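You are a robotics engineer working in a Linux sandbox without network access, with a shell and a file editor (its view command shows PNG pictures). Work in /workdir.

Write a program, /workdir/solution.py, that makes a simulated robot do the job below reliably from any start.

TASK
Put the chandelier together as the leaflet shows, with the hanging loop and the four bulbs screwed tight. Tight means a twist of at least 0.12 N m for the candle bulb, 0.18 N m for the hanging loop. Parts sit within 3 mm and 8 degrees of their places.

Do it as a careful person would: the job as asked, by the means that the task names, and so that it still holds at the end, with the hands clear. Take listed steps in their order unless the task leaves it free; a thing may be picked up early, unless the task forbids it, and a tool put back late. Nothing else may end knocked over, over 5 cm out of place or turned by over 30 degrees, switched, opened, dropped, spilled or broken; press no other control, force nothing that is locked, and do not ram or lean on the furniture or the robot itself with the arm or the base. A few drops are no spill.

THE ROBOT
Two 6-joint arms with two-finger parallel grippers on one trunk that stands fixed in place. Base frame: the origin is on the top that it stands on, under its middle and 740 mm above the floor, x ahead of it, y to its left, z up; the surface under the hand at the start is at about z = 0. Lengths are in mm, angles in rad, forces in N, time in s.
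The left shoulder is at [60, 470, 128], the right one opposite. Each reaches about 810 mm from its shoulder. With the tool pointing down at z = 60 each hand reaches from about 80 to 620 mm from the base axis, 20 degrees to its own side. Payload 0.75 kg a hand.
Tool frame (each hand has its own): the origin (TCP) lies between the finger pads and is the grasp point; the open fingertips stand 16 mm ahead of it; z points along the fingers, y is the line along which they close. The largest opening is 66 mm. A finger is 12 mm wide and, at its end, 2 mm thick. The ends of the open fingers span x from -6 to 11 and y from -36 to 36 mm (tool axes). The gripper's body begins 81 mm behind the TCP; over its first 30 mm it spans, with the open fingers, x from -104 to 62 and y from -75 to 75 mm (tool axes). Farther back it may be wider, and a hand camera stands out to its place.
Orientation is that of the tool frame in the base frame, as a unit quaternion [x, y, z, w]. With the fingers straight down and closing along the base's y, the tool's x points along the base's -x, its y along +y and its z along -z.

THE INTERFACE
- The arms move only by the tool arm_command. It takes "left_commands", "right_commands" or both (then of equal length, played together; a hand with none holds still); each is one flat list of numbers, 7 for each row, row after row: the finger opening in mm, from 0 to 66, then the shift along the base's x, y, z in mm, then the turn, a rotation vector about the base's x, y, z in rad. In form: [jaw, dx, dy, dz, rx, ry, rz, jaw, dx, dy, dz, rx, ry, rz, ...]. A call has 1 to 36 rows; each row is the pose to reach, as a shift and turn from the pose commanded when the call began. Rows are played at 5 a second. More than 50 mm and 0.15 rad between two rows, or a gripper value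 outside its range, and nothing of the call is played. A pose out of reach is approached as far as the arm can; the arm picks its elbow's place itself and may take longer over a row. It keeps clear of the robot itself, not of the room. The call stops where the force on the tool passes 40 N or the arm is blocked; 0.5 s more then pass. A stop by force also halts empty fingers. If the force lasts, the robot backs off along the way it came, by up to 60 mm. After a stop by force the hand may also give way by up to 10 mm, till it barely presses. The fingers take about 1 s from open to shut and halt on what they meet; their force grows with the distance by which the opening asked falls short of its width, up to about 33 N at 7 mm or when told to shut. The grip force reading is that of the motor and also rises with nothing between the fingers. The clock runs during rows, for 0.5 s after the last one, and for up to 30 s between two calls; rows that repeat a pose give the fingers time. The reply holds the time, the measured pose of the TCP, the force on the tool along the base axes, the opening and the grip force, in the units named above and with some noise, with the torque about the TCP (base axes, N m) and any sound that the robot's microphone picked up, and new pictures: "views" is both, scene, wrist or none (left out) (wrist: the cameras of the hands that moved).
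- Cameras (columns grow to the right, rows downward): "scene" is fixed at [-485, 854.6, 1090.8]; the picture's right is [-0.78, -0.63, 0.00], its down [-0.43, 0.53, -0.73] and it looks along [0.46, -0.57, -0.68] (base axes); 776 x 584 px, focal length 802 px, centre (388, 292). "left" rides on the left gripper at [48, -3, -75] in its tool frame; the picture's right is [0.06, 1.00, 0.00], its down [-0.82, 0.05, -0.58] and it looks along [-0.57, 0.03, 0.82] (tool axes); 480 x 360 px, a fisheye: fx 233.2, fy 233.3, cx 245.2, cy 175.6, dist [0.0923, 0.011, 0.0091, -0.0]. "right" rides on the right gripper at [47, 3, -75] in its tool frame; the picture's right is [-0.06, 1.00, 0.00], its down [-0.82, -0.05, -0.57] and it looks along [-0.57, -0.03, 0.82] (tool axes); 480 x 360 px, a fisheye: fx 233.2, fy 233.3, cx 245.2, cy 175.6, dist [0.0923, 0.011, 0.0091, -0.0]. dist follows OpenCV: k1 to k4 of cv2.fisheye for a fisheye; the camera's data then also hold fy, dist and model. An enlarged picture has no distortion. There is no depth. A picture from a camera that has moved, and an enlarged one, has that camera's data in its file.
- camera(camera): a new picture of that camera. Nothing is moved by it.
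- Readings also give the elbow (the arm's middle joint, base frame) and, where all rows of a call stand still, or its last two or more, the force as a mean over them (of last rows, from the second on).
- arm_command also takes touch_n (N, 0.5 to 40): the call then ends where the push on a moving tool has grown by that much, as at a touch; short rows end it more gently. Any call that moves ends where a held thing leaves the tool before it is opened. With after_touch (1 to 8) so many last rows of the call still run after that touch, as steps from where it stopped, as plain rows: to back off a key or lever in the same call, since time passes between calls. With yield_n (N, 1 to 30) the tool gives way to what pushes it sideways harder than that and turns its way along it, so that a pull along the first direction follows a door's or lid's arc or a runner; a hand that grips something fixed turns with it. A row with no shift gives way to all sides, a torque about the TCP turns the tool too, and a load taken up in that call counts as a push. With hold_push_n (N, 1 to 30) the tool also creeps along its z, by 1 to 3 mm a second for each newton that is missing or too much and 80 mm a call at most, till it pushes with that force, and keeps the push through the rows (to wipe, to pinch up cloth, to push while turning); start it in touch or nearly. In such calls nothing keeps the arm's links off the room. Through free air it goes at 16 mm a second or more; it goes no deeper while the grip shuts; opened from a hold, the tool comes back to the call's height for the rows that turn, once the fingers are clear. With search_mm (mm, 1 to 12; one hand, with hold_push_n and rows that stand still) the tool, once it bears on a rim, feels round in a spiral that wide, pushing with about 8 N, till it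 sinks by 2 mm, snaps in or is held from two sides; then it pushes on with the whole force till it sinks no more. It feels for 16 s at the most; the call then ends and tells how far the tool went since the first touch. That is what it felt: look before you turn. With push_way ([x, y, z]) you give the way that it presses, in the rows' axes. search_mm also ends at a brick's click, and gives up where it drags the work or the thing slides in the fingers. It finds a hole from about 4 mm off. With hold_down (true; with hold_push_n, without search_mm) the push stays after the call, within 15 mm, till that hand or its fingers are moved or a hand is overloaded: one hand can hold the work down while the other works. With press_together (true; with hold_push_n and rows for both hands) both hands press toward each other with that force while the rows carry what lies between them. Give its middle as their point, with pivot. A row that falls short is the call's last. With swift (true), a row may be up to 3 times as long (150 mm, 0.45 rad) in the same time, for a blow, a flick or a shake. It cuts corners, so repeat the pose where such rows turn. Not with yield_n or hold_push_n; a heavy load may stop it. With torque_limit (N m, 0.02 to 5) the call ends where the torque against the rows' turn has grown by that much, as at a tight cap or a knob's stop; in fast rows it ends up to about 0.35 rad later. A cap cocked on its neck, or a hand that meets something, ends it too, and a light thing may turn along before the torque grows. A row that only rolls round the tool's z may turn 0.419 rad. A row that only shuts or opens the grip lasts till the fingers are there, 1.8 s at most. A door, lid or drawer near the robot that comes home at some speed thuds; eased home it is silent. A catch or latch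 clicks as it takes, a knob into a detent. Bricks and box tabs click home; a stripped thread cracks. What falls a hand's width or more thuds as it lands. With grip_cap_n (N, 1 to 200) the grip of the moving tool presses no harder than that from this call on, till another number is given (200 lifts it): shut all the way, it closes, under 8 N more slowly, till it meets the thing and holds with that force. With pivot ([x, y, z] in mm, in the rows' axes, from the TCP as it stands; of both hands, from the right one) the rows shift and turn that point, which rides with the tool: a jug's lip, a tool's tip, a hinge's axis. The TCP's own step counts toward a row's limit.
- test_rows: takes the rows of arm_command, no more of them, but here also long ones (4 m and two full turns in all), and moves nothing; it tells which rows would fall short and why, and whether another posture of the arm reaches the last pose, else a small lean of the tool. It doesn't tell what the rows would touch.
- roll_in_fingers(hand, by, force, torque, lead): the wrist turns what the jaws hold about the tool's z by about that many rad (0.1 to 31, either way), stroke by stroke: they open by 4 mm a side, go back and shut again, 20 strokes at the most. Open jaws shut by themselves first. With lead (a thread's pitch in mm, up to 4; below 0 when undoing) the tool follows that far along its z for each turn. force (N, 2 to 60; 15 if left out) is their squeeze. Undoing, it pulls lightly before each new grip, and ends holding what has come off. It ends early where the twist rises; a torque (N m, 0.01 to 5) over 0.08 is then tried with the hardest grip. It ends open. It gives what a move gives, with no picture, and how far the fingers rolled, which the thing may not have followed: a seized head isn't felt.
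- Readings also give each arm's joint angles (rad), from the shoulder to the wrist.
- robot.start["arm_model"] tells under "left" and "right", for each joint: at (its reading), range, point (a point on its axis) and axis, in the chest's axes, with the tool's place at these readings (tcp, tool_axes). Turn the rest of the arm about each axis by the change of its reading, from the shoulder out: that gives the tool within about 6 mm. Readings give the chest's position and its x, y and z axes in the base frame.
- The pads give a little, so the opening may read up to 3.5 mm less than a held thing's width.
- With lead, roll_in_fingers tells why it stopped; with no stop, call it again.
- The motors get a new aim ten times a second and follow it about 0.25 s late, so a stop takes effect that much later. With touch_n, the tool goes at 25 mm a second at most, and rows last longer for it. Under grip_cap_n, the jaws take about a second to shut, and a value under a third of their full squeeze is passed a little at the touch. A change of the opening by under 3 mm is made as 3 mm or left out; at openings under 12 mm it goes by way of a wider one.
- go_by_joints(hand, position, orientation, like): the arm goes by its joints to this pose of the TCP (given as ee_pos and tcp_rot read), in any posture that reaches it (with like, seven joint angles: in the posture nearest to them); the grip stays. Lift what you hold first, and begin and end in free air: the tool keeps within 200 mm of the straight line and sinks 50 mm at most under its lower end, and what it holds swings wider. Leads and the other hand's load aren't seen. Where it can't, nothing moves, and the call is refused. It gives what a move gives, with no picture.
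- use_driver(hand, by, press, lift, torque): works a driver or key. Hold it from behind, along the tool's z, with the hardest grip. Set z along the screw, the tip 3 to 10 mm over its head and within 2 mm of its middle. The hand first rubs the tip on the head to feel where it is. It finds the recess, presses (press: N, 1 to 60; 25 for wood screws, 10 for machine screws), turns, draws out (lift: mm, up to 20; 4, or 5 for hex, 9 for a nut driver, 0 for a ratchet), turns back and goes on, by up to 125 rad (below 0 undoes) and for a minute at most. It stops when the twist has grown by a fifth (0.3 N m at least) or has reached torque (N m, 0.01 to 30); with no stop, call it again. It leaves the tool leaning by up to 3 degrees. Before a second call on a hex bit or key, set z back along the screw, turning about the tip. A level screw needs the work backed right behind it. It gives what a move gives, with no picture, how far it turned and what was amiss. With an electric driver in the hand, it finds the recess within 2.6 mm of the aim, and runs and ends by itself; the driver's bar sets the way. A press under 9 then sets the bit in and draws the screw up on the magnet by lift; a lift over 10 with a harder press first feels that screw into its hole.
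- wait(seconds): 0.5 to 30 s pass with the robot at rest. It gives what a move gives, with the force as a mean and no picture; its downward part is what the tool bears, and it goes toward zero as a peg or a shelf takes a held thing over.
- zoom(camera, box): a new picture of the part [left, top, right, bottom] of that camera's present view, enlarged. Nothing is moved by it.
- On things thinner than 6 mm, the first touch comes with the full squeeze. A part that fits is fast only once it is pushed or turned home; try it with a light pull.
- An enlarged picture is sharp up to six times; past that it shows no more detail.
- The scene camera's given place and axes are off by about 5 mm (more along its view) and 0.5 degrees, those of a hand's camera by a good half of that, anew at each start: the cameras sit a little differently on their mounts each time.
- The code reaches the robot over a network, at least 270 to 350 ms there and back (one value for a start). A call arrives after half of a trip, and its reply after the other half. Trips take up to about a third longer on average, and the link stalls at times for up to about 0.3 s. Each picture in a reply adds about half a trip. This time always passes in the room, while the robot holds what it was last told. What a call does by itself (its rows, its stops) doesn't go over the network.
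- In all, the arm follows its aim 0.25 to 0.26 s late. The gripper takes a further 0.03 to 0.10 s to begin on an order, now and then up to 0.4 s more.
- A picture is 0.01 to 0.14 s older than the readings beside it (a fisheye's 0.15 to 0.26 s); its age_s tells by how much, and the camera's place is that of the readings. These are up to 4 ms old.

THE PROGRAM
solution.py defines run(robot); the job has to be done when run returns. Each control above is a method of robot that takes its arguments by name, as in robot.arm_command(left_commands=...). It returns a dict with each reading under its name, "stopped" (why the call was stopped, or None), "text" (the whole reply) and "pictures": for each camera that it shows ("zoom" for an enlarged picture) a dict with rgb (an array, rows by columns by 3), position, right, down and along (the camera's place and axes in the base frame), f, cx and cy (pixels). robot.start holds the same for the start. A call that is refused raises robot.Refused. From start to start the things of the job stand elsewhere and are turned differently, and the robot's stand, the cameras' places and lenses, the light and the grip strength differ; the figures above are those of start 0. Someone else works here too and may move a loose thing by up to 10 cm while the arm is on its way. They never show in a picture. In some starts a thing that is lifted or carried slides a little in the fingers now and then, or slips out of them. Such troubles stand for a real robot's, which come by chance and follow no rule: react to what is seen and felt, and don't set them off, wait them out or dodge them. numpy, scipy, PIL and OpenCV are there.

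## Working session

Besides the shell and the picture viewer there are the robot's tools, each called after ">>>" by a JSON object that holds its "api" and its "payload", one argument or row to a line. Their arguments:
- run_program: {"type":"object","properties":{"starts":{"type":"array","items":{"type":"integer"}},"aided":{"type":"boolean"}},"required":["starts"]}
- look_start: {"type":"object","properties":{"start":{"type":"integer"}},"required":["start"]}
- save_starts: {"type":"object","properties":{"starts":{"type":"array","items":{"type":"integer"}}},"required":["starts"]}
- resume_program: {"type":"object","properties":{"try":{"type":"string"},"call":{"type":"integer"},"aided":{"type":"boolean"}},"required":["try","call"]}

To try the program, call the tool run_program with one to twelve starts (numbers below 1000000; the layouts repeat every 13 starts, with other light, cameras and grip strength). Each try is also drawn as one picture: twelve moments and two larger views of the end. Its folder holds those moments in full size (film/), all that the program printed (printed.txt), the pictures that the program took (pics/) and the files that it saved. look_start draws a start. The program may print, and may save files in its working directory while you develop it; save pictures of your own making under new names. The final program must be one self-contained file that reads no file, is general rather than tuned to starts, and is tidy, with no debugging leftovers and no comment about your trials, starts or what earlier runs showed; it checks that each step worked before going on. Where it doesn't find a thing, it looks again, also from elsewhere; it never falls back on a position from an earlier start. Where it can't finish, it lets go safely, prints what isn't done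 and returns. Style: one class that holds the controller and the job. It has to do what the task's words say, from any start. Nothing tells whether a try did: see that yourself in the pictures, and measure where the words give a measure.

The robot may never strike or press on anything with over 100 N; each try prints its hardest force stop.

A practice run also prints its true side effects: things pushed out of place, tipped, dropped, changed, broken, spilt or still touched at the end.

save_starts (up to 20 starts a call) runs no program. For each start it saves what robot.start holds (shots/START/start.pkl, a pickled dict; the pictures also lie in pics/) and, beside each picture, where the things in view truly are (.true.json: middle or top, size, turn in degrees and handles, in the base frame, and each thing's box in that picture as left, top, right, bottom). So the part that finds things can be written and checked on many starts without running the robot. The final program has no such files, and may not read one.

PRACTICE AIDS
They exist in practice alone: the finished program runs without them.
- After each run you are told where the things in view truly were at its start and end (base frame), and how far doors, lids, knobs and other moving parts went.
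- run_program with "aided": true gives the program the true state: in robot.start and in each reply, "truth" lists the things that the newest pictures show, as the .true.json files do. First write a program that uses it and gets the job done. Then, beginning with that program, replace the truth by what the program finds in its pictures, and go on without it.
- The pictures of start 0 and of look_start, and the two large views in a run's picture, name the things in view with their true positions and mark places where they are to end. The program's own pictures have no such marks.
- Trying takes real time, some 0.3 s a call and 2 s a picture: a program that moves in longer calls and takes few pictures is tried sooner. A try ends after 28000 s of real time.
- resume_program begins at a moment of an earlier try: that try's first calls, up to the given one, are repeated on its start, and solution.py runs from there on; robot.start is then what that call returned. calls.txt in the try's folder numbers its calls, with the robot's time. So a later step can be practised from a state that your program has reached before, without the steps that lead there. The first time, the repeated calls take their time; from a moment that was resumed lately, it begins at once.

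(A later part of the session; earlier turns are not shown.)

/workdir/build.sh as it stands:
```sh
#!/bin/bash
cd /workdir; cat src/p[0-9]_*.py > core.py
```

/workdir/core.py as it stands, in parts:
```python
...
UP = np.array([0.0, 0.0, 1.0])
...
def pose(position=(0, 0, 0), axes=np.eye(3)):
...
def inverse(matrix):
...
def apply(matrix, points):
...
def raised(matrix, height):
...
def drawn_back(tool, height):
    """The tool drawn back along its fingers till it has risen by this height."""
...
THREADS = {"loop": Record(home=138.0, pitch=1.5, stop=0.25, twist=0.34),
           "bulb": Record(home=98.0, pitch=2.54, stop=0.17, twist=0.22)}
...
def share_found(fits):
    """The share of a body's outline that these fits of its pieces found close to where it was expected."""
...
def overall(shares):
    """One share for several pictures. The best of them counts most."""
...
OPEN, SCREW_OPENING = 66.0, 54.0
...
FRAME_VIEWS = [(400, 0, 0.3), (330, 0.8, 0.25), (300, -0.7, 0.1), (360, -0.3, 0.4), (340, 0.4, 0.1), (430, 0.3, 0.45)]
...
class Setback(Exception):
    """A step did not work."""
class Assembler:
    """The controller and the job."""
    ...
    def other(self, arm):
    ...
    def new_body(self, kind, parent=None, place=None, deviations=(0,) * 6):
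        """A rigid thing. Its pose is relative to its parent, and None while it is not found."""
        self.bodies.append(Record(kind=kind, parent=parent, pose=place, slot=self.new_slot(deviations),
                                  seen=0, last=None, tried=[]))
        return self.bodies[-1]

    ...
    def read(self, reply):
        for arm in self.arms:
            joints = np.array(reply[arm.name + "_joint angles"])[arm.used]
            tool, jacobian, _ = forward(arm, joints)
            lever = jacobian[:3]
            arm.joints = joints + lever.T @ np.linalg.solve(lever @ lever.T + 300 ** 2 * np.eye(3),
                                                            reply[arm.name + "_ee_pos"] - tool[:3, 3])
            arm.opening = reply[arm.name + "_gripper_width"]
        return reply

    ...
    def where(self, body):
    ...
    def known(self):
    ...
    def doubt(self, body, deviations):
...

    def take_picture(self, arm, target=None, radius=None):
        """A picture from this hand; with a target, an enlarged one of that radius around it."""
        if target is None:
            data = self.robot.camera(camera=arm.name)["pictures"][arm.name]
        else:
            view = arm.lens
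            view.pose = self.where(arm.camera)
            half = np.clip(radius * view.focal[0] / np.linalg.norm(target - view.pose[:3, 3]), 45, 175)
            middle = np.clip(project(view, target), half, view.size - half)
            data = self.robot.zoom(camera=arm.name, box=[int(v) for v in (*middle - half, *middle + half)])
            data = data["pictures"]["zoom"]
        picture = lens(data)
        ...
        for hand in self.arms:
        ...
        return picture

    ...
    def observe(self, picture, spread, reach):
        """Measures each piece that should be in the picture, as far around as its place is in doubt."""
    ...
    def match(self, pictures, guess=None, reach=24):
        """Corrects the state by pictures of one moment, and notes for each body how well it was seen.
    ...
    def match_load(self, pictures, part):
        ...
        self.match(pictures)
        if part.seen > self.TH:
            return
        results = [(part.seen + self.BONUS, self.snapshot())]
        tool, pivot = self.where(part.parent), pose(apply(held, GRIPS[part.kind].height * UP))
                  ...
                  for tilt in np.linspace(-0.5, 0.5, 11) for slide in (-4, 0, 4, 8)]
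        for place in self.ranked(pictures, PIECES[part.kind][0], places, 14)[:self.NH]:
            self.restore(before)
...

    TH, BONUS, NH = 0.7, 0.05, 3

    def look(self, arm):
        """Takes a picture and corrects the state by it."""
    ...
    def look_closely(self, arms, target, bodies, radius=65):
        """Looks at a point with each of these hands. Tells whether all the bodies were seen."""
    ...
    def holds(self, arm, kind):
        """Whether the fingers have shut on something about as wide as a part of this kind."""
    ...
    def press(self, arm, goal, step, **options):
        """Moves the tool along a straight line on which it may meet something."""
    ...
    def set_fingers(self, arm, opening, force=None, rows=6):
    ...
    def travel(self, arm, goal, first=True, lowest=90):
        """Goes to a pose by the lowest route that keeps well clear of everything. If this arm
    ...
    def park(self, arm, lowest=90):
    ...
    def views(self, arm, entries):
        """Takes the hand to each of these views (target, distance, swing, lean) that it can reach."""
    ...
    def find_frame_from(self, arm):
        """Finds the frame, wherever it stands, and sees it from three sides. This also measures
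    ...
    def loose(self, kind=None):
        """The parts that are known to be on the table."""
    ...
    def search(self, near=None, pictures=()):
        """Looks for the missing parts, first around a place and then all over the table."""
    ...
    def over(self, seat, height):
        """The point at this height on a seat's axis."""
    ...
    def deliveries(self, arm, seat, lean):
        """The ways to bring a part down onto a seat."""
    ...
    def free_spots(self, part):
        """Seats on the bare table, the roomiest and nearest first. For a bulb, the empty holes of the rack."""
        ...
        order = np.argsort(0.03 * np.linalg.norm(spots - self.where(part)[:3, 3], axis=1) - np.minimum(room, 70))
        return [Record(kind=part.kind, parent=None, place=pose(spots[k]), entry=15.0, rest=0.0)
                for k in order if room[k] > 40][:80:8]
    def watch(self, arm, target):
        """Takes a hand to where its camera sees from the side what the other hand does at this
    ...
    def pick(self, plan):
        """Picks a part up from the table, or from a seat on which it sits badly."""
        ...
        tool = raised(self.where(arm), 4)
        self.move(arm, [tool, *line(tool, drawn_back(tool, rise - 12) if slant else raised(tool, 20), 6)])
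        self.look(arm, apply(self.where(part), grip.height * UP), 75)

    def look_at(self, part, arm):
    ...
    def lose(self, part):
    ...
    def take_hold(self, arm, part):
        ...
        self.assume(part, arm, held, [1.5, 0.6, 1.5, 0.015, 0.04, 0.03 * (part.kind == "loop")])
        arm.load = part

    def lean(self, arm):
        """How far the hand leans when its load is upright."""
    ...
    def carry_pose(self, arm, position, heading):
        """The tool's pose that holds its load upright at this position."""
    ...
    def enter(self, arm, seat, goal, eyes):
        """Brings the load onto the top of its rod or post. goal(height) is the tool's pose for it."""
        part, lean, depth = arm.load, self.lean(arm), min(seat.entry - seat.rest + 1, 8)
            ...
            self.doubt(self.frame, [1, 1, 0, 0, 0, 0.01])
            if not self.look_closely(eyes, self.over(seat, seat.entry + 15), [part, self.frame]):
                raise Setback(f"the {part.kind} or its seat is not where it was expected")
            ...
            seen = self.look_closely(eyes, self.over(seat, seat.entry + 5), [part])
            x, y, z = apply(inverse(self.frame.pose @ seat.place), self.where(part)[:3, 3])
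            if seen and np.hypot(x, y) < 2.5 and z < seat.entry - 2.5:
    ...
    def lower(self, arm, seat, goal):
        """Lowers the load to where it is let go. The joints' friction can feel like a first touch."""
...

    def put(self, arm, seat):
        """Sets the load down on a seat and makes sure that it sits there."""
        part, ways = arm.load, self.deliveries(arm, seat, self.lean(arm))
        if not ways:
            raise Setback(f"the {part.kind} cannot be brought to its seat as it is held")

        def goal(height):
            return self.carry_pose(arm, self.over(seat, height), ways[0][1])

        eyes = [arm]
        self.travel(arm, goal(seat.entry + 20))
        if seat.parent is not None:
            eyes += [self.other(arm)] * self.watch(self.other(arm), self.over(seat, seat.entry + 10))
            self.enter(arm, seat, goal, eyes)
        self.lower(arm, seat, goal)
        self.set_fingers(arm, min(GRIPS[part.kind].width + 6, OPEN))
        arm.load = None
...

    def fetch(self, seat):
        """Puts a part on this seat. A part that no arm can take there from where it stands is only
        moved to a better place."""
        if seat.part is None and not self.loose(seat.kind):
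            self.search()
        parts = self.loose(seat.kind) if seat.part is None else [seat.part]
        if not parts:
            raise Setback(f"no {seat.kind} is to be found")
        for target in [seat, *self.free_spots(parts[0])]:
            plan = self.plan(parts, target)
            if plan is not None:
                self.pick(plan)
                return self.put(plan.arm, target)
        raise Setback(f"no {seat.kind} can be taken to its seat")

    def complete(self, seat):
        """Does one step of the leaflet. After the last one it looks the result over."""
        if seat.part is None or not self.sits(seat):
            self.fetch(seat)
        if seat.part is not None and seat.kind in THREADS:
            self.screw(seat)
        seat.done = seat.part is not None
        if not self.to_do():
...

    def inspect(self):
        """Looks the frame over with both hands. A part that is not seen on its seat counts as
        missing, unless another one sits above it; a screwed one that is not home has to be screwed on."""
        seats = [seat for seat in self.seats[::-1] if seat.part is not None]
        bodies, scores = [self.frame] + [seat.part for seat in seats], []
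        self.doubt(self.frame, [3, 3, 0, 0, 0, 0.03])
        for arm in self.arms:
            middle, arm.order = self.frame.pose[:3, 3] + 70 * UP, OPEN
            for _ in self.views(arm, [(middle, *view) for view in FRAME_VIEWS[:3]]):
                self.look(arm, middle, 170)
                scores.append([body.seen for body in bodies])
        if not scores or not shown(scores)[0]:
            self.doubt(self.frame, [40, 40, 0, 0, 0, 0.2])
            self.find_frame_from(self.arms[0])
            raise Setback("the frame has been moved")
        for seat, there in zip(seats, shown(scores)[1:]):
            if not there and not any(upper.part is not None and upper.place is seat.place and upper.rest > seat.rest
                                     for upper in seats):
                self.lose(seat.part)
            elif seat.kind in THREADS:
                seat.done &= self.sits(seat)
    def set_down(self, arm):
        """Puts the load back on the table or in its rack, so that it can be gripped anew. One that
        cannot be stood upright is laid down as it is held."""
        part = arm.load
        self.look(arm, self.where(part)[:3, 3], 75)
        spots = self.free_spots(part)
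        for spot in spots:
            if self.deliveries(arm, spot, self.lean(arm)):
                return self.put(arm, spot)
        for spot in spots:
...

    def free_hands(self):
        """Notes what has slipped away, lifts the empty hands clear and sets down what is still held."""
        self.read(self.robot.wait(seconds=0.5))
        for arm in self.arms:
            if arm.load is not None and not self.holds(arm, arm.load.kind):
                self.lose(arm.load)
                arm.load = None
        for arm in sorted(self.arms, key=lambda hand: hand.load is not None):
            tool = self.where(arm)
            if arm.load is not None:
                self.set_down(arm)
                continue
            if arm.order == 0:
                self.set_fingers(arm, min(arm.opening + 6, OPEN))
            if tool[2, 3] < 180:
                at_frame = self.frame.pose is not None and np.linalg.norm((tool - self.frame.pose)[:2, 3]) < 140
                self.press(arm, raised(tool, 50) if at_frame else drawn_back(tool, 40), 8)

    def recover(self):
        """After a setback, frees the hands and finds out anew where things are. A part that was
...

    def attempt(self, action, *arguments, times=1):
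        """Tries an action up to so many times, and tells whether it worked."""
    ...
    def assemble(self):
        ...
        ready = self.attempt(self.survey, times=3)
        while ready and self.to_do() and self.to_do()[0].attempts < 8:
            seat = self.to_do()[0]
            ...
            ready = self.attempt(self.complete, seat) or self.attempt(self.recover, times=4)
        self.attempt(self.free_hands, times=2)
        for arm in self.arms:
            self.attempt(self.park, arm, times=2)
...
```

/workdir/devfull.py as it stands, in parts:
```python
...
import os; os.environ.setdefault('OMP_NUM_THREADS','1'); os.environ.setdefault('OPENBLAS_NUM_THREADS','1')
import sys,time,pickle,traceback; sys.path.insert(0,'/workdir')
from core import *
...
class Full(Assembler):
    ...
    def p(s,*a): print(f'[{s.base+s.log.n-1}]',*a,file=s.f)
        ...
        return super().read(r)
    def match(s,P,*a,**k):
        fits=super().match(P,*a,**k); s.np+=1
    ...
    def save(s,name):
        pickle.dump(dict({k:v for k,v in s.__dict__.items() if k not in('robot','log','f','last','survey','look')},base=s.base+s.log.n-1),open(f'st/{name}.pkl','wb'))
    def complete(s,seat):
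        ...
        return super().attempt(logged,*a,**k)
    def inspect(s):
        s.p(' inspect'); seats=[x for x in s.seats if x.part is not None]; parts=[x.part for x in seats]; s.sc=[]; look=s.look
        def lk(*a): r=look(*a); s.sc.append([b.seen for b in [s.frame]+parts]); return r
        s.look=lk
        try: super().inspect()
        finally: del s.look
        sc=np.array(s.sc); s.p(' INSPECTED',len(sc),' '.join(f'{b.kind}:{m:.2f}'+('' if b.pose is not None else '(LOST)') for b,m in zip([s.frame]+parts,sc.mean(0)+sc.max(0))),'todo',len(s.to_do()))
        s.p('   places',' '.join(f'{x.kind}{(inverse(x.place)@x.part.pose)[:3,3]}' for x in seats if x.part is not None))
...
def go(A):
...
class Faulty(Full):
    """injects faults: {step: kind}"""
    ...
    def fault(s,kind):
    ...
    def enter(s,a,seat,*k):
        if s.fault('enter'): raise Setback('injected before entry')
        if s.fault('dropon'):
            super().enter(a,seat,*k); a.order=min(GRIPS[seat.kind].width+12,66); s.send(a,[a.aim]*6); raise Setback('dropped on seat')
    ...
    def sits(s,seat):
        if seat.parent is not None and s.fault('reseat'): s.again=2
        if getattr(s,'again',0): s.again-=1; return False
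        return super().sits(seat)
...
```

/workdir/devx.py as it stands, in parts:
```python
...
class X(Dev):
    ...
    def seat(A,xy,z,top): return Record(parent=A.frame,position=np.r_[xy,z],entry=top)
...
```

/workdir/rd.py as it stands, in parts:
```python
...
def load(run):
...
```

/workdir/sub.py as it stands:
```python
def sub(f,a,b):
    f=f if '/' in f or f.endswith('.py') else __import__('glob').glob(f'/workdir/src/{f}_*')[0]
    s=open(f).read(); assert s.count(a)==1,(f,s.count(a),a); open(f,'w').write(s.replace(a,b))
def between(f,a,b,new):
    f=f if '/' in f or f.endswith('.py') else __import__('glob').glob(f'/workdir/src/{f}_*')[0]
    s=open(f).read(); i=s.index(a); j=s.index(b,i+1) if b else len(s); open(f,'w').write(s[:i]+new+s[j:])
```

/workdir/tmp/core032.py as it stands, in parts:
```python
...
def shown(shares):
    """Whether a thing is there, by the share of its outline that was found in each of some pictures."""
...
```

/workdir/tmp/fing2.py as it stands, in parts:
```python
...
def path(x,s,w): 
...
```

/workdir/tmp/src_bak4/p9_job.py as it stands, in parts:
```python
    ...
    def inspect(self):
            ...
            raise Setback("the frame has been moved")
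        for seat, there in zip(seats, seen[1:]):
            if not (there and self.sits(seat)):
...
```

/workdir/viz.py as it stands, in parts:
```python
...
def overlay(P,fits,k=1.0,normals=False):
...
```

```bash
cd /workdir && cat > tmp/ed4.py <<'E'
import sys; sys.path.insert(0,'/workdir')
from sub import *
sub('p5',"self.TH:","0.7:"); sub('p5',"self.BONUS","0.1"); sub('p5',"[:self.NH]","[:3]"); sub('p5',"    TH, BONUS, NH = 0.7, 0.05, 3\n\n","")
sub('p5',"seen=0, last=None, tried=[]))","seen=0, last=None, tried=[], puts=0))")
sub('p8',"""if slant else raised(tool, 20), 6)])
        self.look(arm, apply(self.where(part), grip.height * UP), 75)
""","""if slant else raised(tool, 20), 6)])
""")
sub('p8',"        arm.load = part\n","        arm.load, part.puts = part, 0\n")
sub('p8',"entry=15.0, rest=0.0)","entry=0.0, rest=0.0)")
sub('p8',"[:80:8]","[:60:12]")
sub('p8','''        """Brings the load onto the top of its rod or post. goal(height) is the tool's pose for it."""''','''        """Brings the load onto its rod or post, or into its socket. goal(height) is the tool's pose for it."""''')
sub('p8',"self.over(seat, seat.entry + 15), [part, self.frame]):","self.over(seat, seat.entry + 15), [part, seat.parent or part]):")
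sub('p8',"inverse(self.frame.pose @ seat.place), self.where(part)[:3, 3])","inverse(self.where(seat.parent) @ seat.place), self.where(part)[:3, 3])")
between('p8','    def put(self, arm, seat):','        self.lower(arm, seat, goal)','''    def put(self, arm, seat):
        """Sets the load down on a seat and makes sure that it sits there. Each new try comes from another side."""
        part, ways = arm.load, self.deliveries(arm, seat, self.lean(arm))
        part.puts += 1
        if not ways:
            raise Setback(f"the {part.kind} cannot be brought to its seat as it is held")
        eyes, heading = [arm], ways[min(3 * (part.puts - 1), len(ways) // 2)][1]

        def goal(height):
            return self.carry_pose(arm, self.over(seat, height), heading)

        self.travel(arm, goal(seat.entry + 20))
        if seat.entry > seat.rest:
            eyes += [self.other(arm)] * self.watch(self.other(arm), self.over(seat, seat.entry + 10))
            self.enter(arm, seat, goal, eyes)
''')
between('p9','    def fetch(self, seat):','    def complete(','''    def fetch(self, seat):
        """Puts a part on this seat. If no arm can take one there, then one of them, or a part that
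        stands in the way, is only moved to a better place."""
        for arm in self.arms:
            if arm.load is not None:
                if arm.load.kind == seat.kind and arm.load.puts < 3:
                    return self.put(arm, seat)
                self.set_down(arm)
        if seat.part is None and not self.loose(seat.kind):
            self.search()
        parts = self.loose(seat.kind) if seat.part is None else [seat.part]
        if not parts:
            raise Setback(f"no {seat.kind} is to be found")
        crowd = sorted(self.loose(), key=lambda part: np.linalg.norm((part.pose - self.where(parts[0]))[:2, 3]))[:4]
        for choice, target in [(parts, seat)] + [([part], spot) for part in crowd for spot in self.free_spots(part)]:
            plan = self.plan(choice, target)
            if plan is not None:
                self.pick(plan)
                return self.put(plan.arm, target)
        raise Setback(f"no {seat.kind} can be taken to its seat")

''')
between('p9','    def inspect(self):','        for seat, there in','''    def inspect(self):
        """Looks the frame over with the empty hands. A part that is not seen on its seat counts as
        missing, unless another one sits above it; a screwed one that is not home has to be screwed on."""
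        seats = [seat for seat in self.seats[::-1] if seat.part is not None]
        bodies, shares = [self.frame] + [seat.part for seat in seats], []
        self.doubt(self.frame, [3, 3, 0, 0, 0, 0.03])
        self.doubt(self.loop, [0, 0, 0, 0, 0, 0.4 * (self.loop.parent is self.frame)])
        for arm in self.arms:
            if arm.load is None:
                self.park(self.other(arm))
                middle, arm.order = self.frame.pose[:3, 3] + 70 * UP, OPEN
                for _ in self.views(arm, [(middle, *view) for view in FRAME_VIEWS[:3]]):
                    self.look_closely([arm], middle, bodies, 170)
                    shares.append([body.seen for body in bodies])
        seen = overall(shares or [[0]]) > 0.4
        if not seen[0]:
            self.doubt(self.frame, [40, 40, 0, 0, 0, 0.2])
            self.find_frame_from(next(arm for arm in self.arms if arm.load is None))
            raise Setback("the frame has been moved")
''')
sub('p9',"zip(seats, shown(scores)[1:])","zip(seats, seen[1:])")
sub('p9',"""        part = arm.load
        self.look(arm, self.where(part)[:3, 3], 75)
        spots = self.free_spots(part)
        for spot in spots:
            if self.deliveries(arm, spot, self.lean(arm)):
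""","""        part, spots = arm.load, self.free_spots(arm.load)
        for spot in spots:
            if part.puts < 6 and self.deliveries(arm, spot, self.lean(arm)):
""")
between('p9','    def free_hands(self):','    def recover(self):','''    def free_hands(self):
        """Notes what has slipped away, lets go of the frame and its parts, and lifts the empty hands clear."""
        self.read(self.robot.wait(seconds=0.5))
        for arm in self.arms:
            if arm.load is not None and not self.holds(arm, arm.load.kind):
                self.lose(arm.load)
                arm.load = None
        for arm in self.arms:
            tool = self.where(arm)
            if arm.load is None and arm.order == 0:
                self.set_fingers(arm, min(arm.opening + 6, OPEN))
            if arm.load is None and tool[2, 3] < 180:
                at_frame = self.frame.pose is not None and np.linalg.norm((tool - self.frame.pose)[:2, 3]) < 140
                self.press(arm, raised(tool, 50) if at_frame else drawn_back(tool, 40), 8)

''')
sub('p9',"attempts < 8","attempts < 12")
sub('p9',"""        for arm in self.arms:
            self.attempt(self.park, arm, times=2)
""","""        for arm in self.arms:
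            self.attempt(self.retire, arm, times=8)
""")
sub('p9',"    def attempt(self",'''    def retire(self, arm):
        """Empties a hand and takes it out of the way."""
        self.free_hands()
        if arm.load is not None:
            self.set_down(arm)
        self.park(arm)

    def attempt(self''')
sub('p9',"        self.attempt(self.free_hands, times=2)\n","")
f='/workdir/devfull.py'
between(f,"    def match(s,P","    def take_picture",'''    def match(s,Ps,*a,**k):
        fits=super().match(Ps,*a,**k); s.fits=fits
        if not getattr(s,'quiet',0): s.show(Ps,fits)
        return fits
    def show(s,Ps,fits):
        for P in Ps:
            F=[f for f in fits if f.picture is P]; s.np+=1
            viz.Image.fromarray(viz.overlay(P,F)).save(f'ov/{s.np:03d}.jpg',quality=88)
            s.p(f'    pic {s.np}',P.arm.name[0],' '.join(f'{b.kind}:{share_found([f for f in F if f.body is b]):.2f}' for b in s.known() if any(f.body is b for f in F)))
    def match_load(s,Ps,part):
        s.quiet=1; s.n_hyp=0
        try: super().match_load(Ps,part)
        finally: s.quiet=0
        s.show(Ps,[f for P in Ps for f in s.observe(P,s.spread,3)]); s.p(f'    load seen {part.seen:.2f}','searched' if s.n_hyp else '')
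    def restore(s,x): s.n_hyp+=1; super().restore(x)
''')
between(f,"    def inspect(s):","        sc=np.array",'''    def inspect(s):
        s.p(' inspect'); seats=[x for x in s.seats if x.part is not None]; parts=[x.part for x in seats]; s.sc=[]
        def lk(*a): r=Assembler.look_closely(s,*a); s.sc.append([b.seen for b in [s.frame]+parts]); return r
        s.look_closely=lk
        try: super().inspect()
        finally: del s.look_closely
''')
sub(f,"'survey','look')","'survey','look_closely','fits')")
sub(f,"if seat.parent is not None and s.fault('reseat')","if seat.parent is not None and seat.kind not in THREADS and s.fault('reseat')")
sub(f,"        if getattr(s,'again',0): s.again-=1; return False","        if getattr(s,'again',0) and seat.kind not in THREADS: s.again-=1; return False")
sub(f,"        if s.fault('enter'): raise Setback('injected before entry')","        if s.fault('enter'): raise Setback('injected before entry')\n        if s.fault('down'): a.load.puts=3; raise Setback('injected: set down')")
E
python3 tmp/ed4.py && ./build.sh && python3 -c "import devfull" && grep -n "shown\|in_view\|best_place\|fit_load\|self.look(" core.py devfull.py; awk 'length>120' core.py | wc -l
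```

```text
core.py:691:    def pieces_in_view(self, picture):
core.py:710:        eye, pieces = picture.pose[:3, 3], self.pieces_in_view(picture)
core.py:1104:        return [self.look(arm) for _ in self.views(arm, entries)]
core.py:1156:            pictures += [self.look(arms[0]) for _ in self.views(arms[0], entries)]
core.py:1286:        self.look(arm)
16
```

```bash
cd /workdir && cat > solution.py <<'E'
import sys; sys.path.insert(0,'/workdir')
from devfull import *
PL=[{0:'down',2:'screw',7:'phantom',11:'enter',15:'down'},
    {1:'down',2:'phantom',3:'down',8:'enter',16:'down'},
    {2:'down',4:'enter',9:'down',12:'reseat',17:'enter'},
    {0:'enter',2:'regrip',10:'phantom',13:'down',18:'down'}]
def run(robot):
    k=int(os.getcwd().split('start')[-1])%4
    A=Faulty(robot); A.faults=dict(PL[k]); go(A)
E
python3 -c "import solution"; cp core.py tmp/core033.py; cp devfull.py tmp/devfull033.py; cp solution.py tmp/sol033.py
```

```text
(no output)
```

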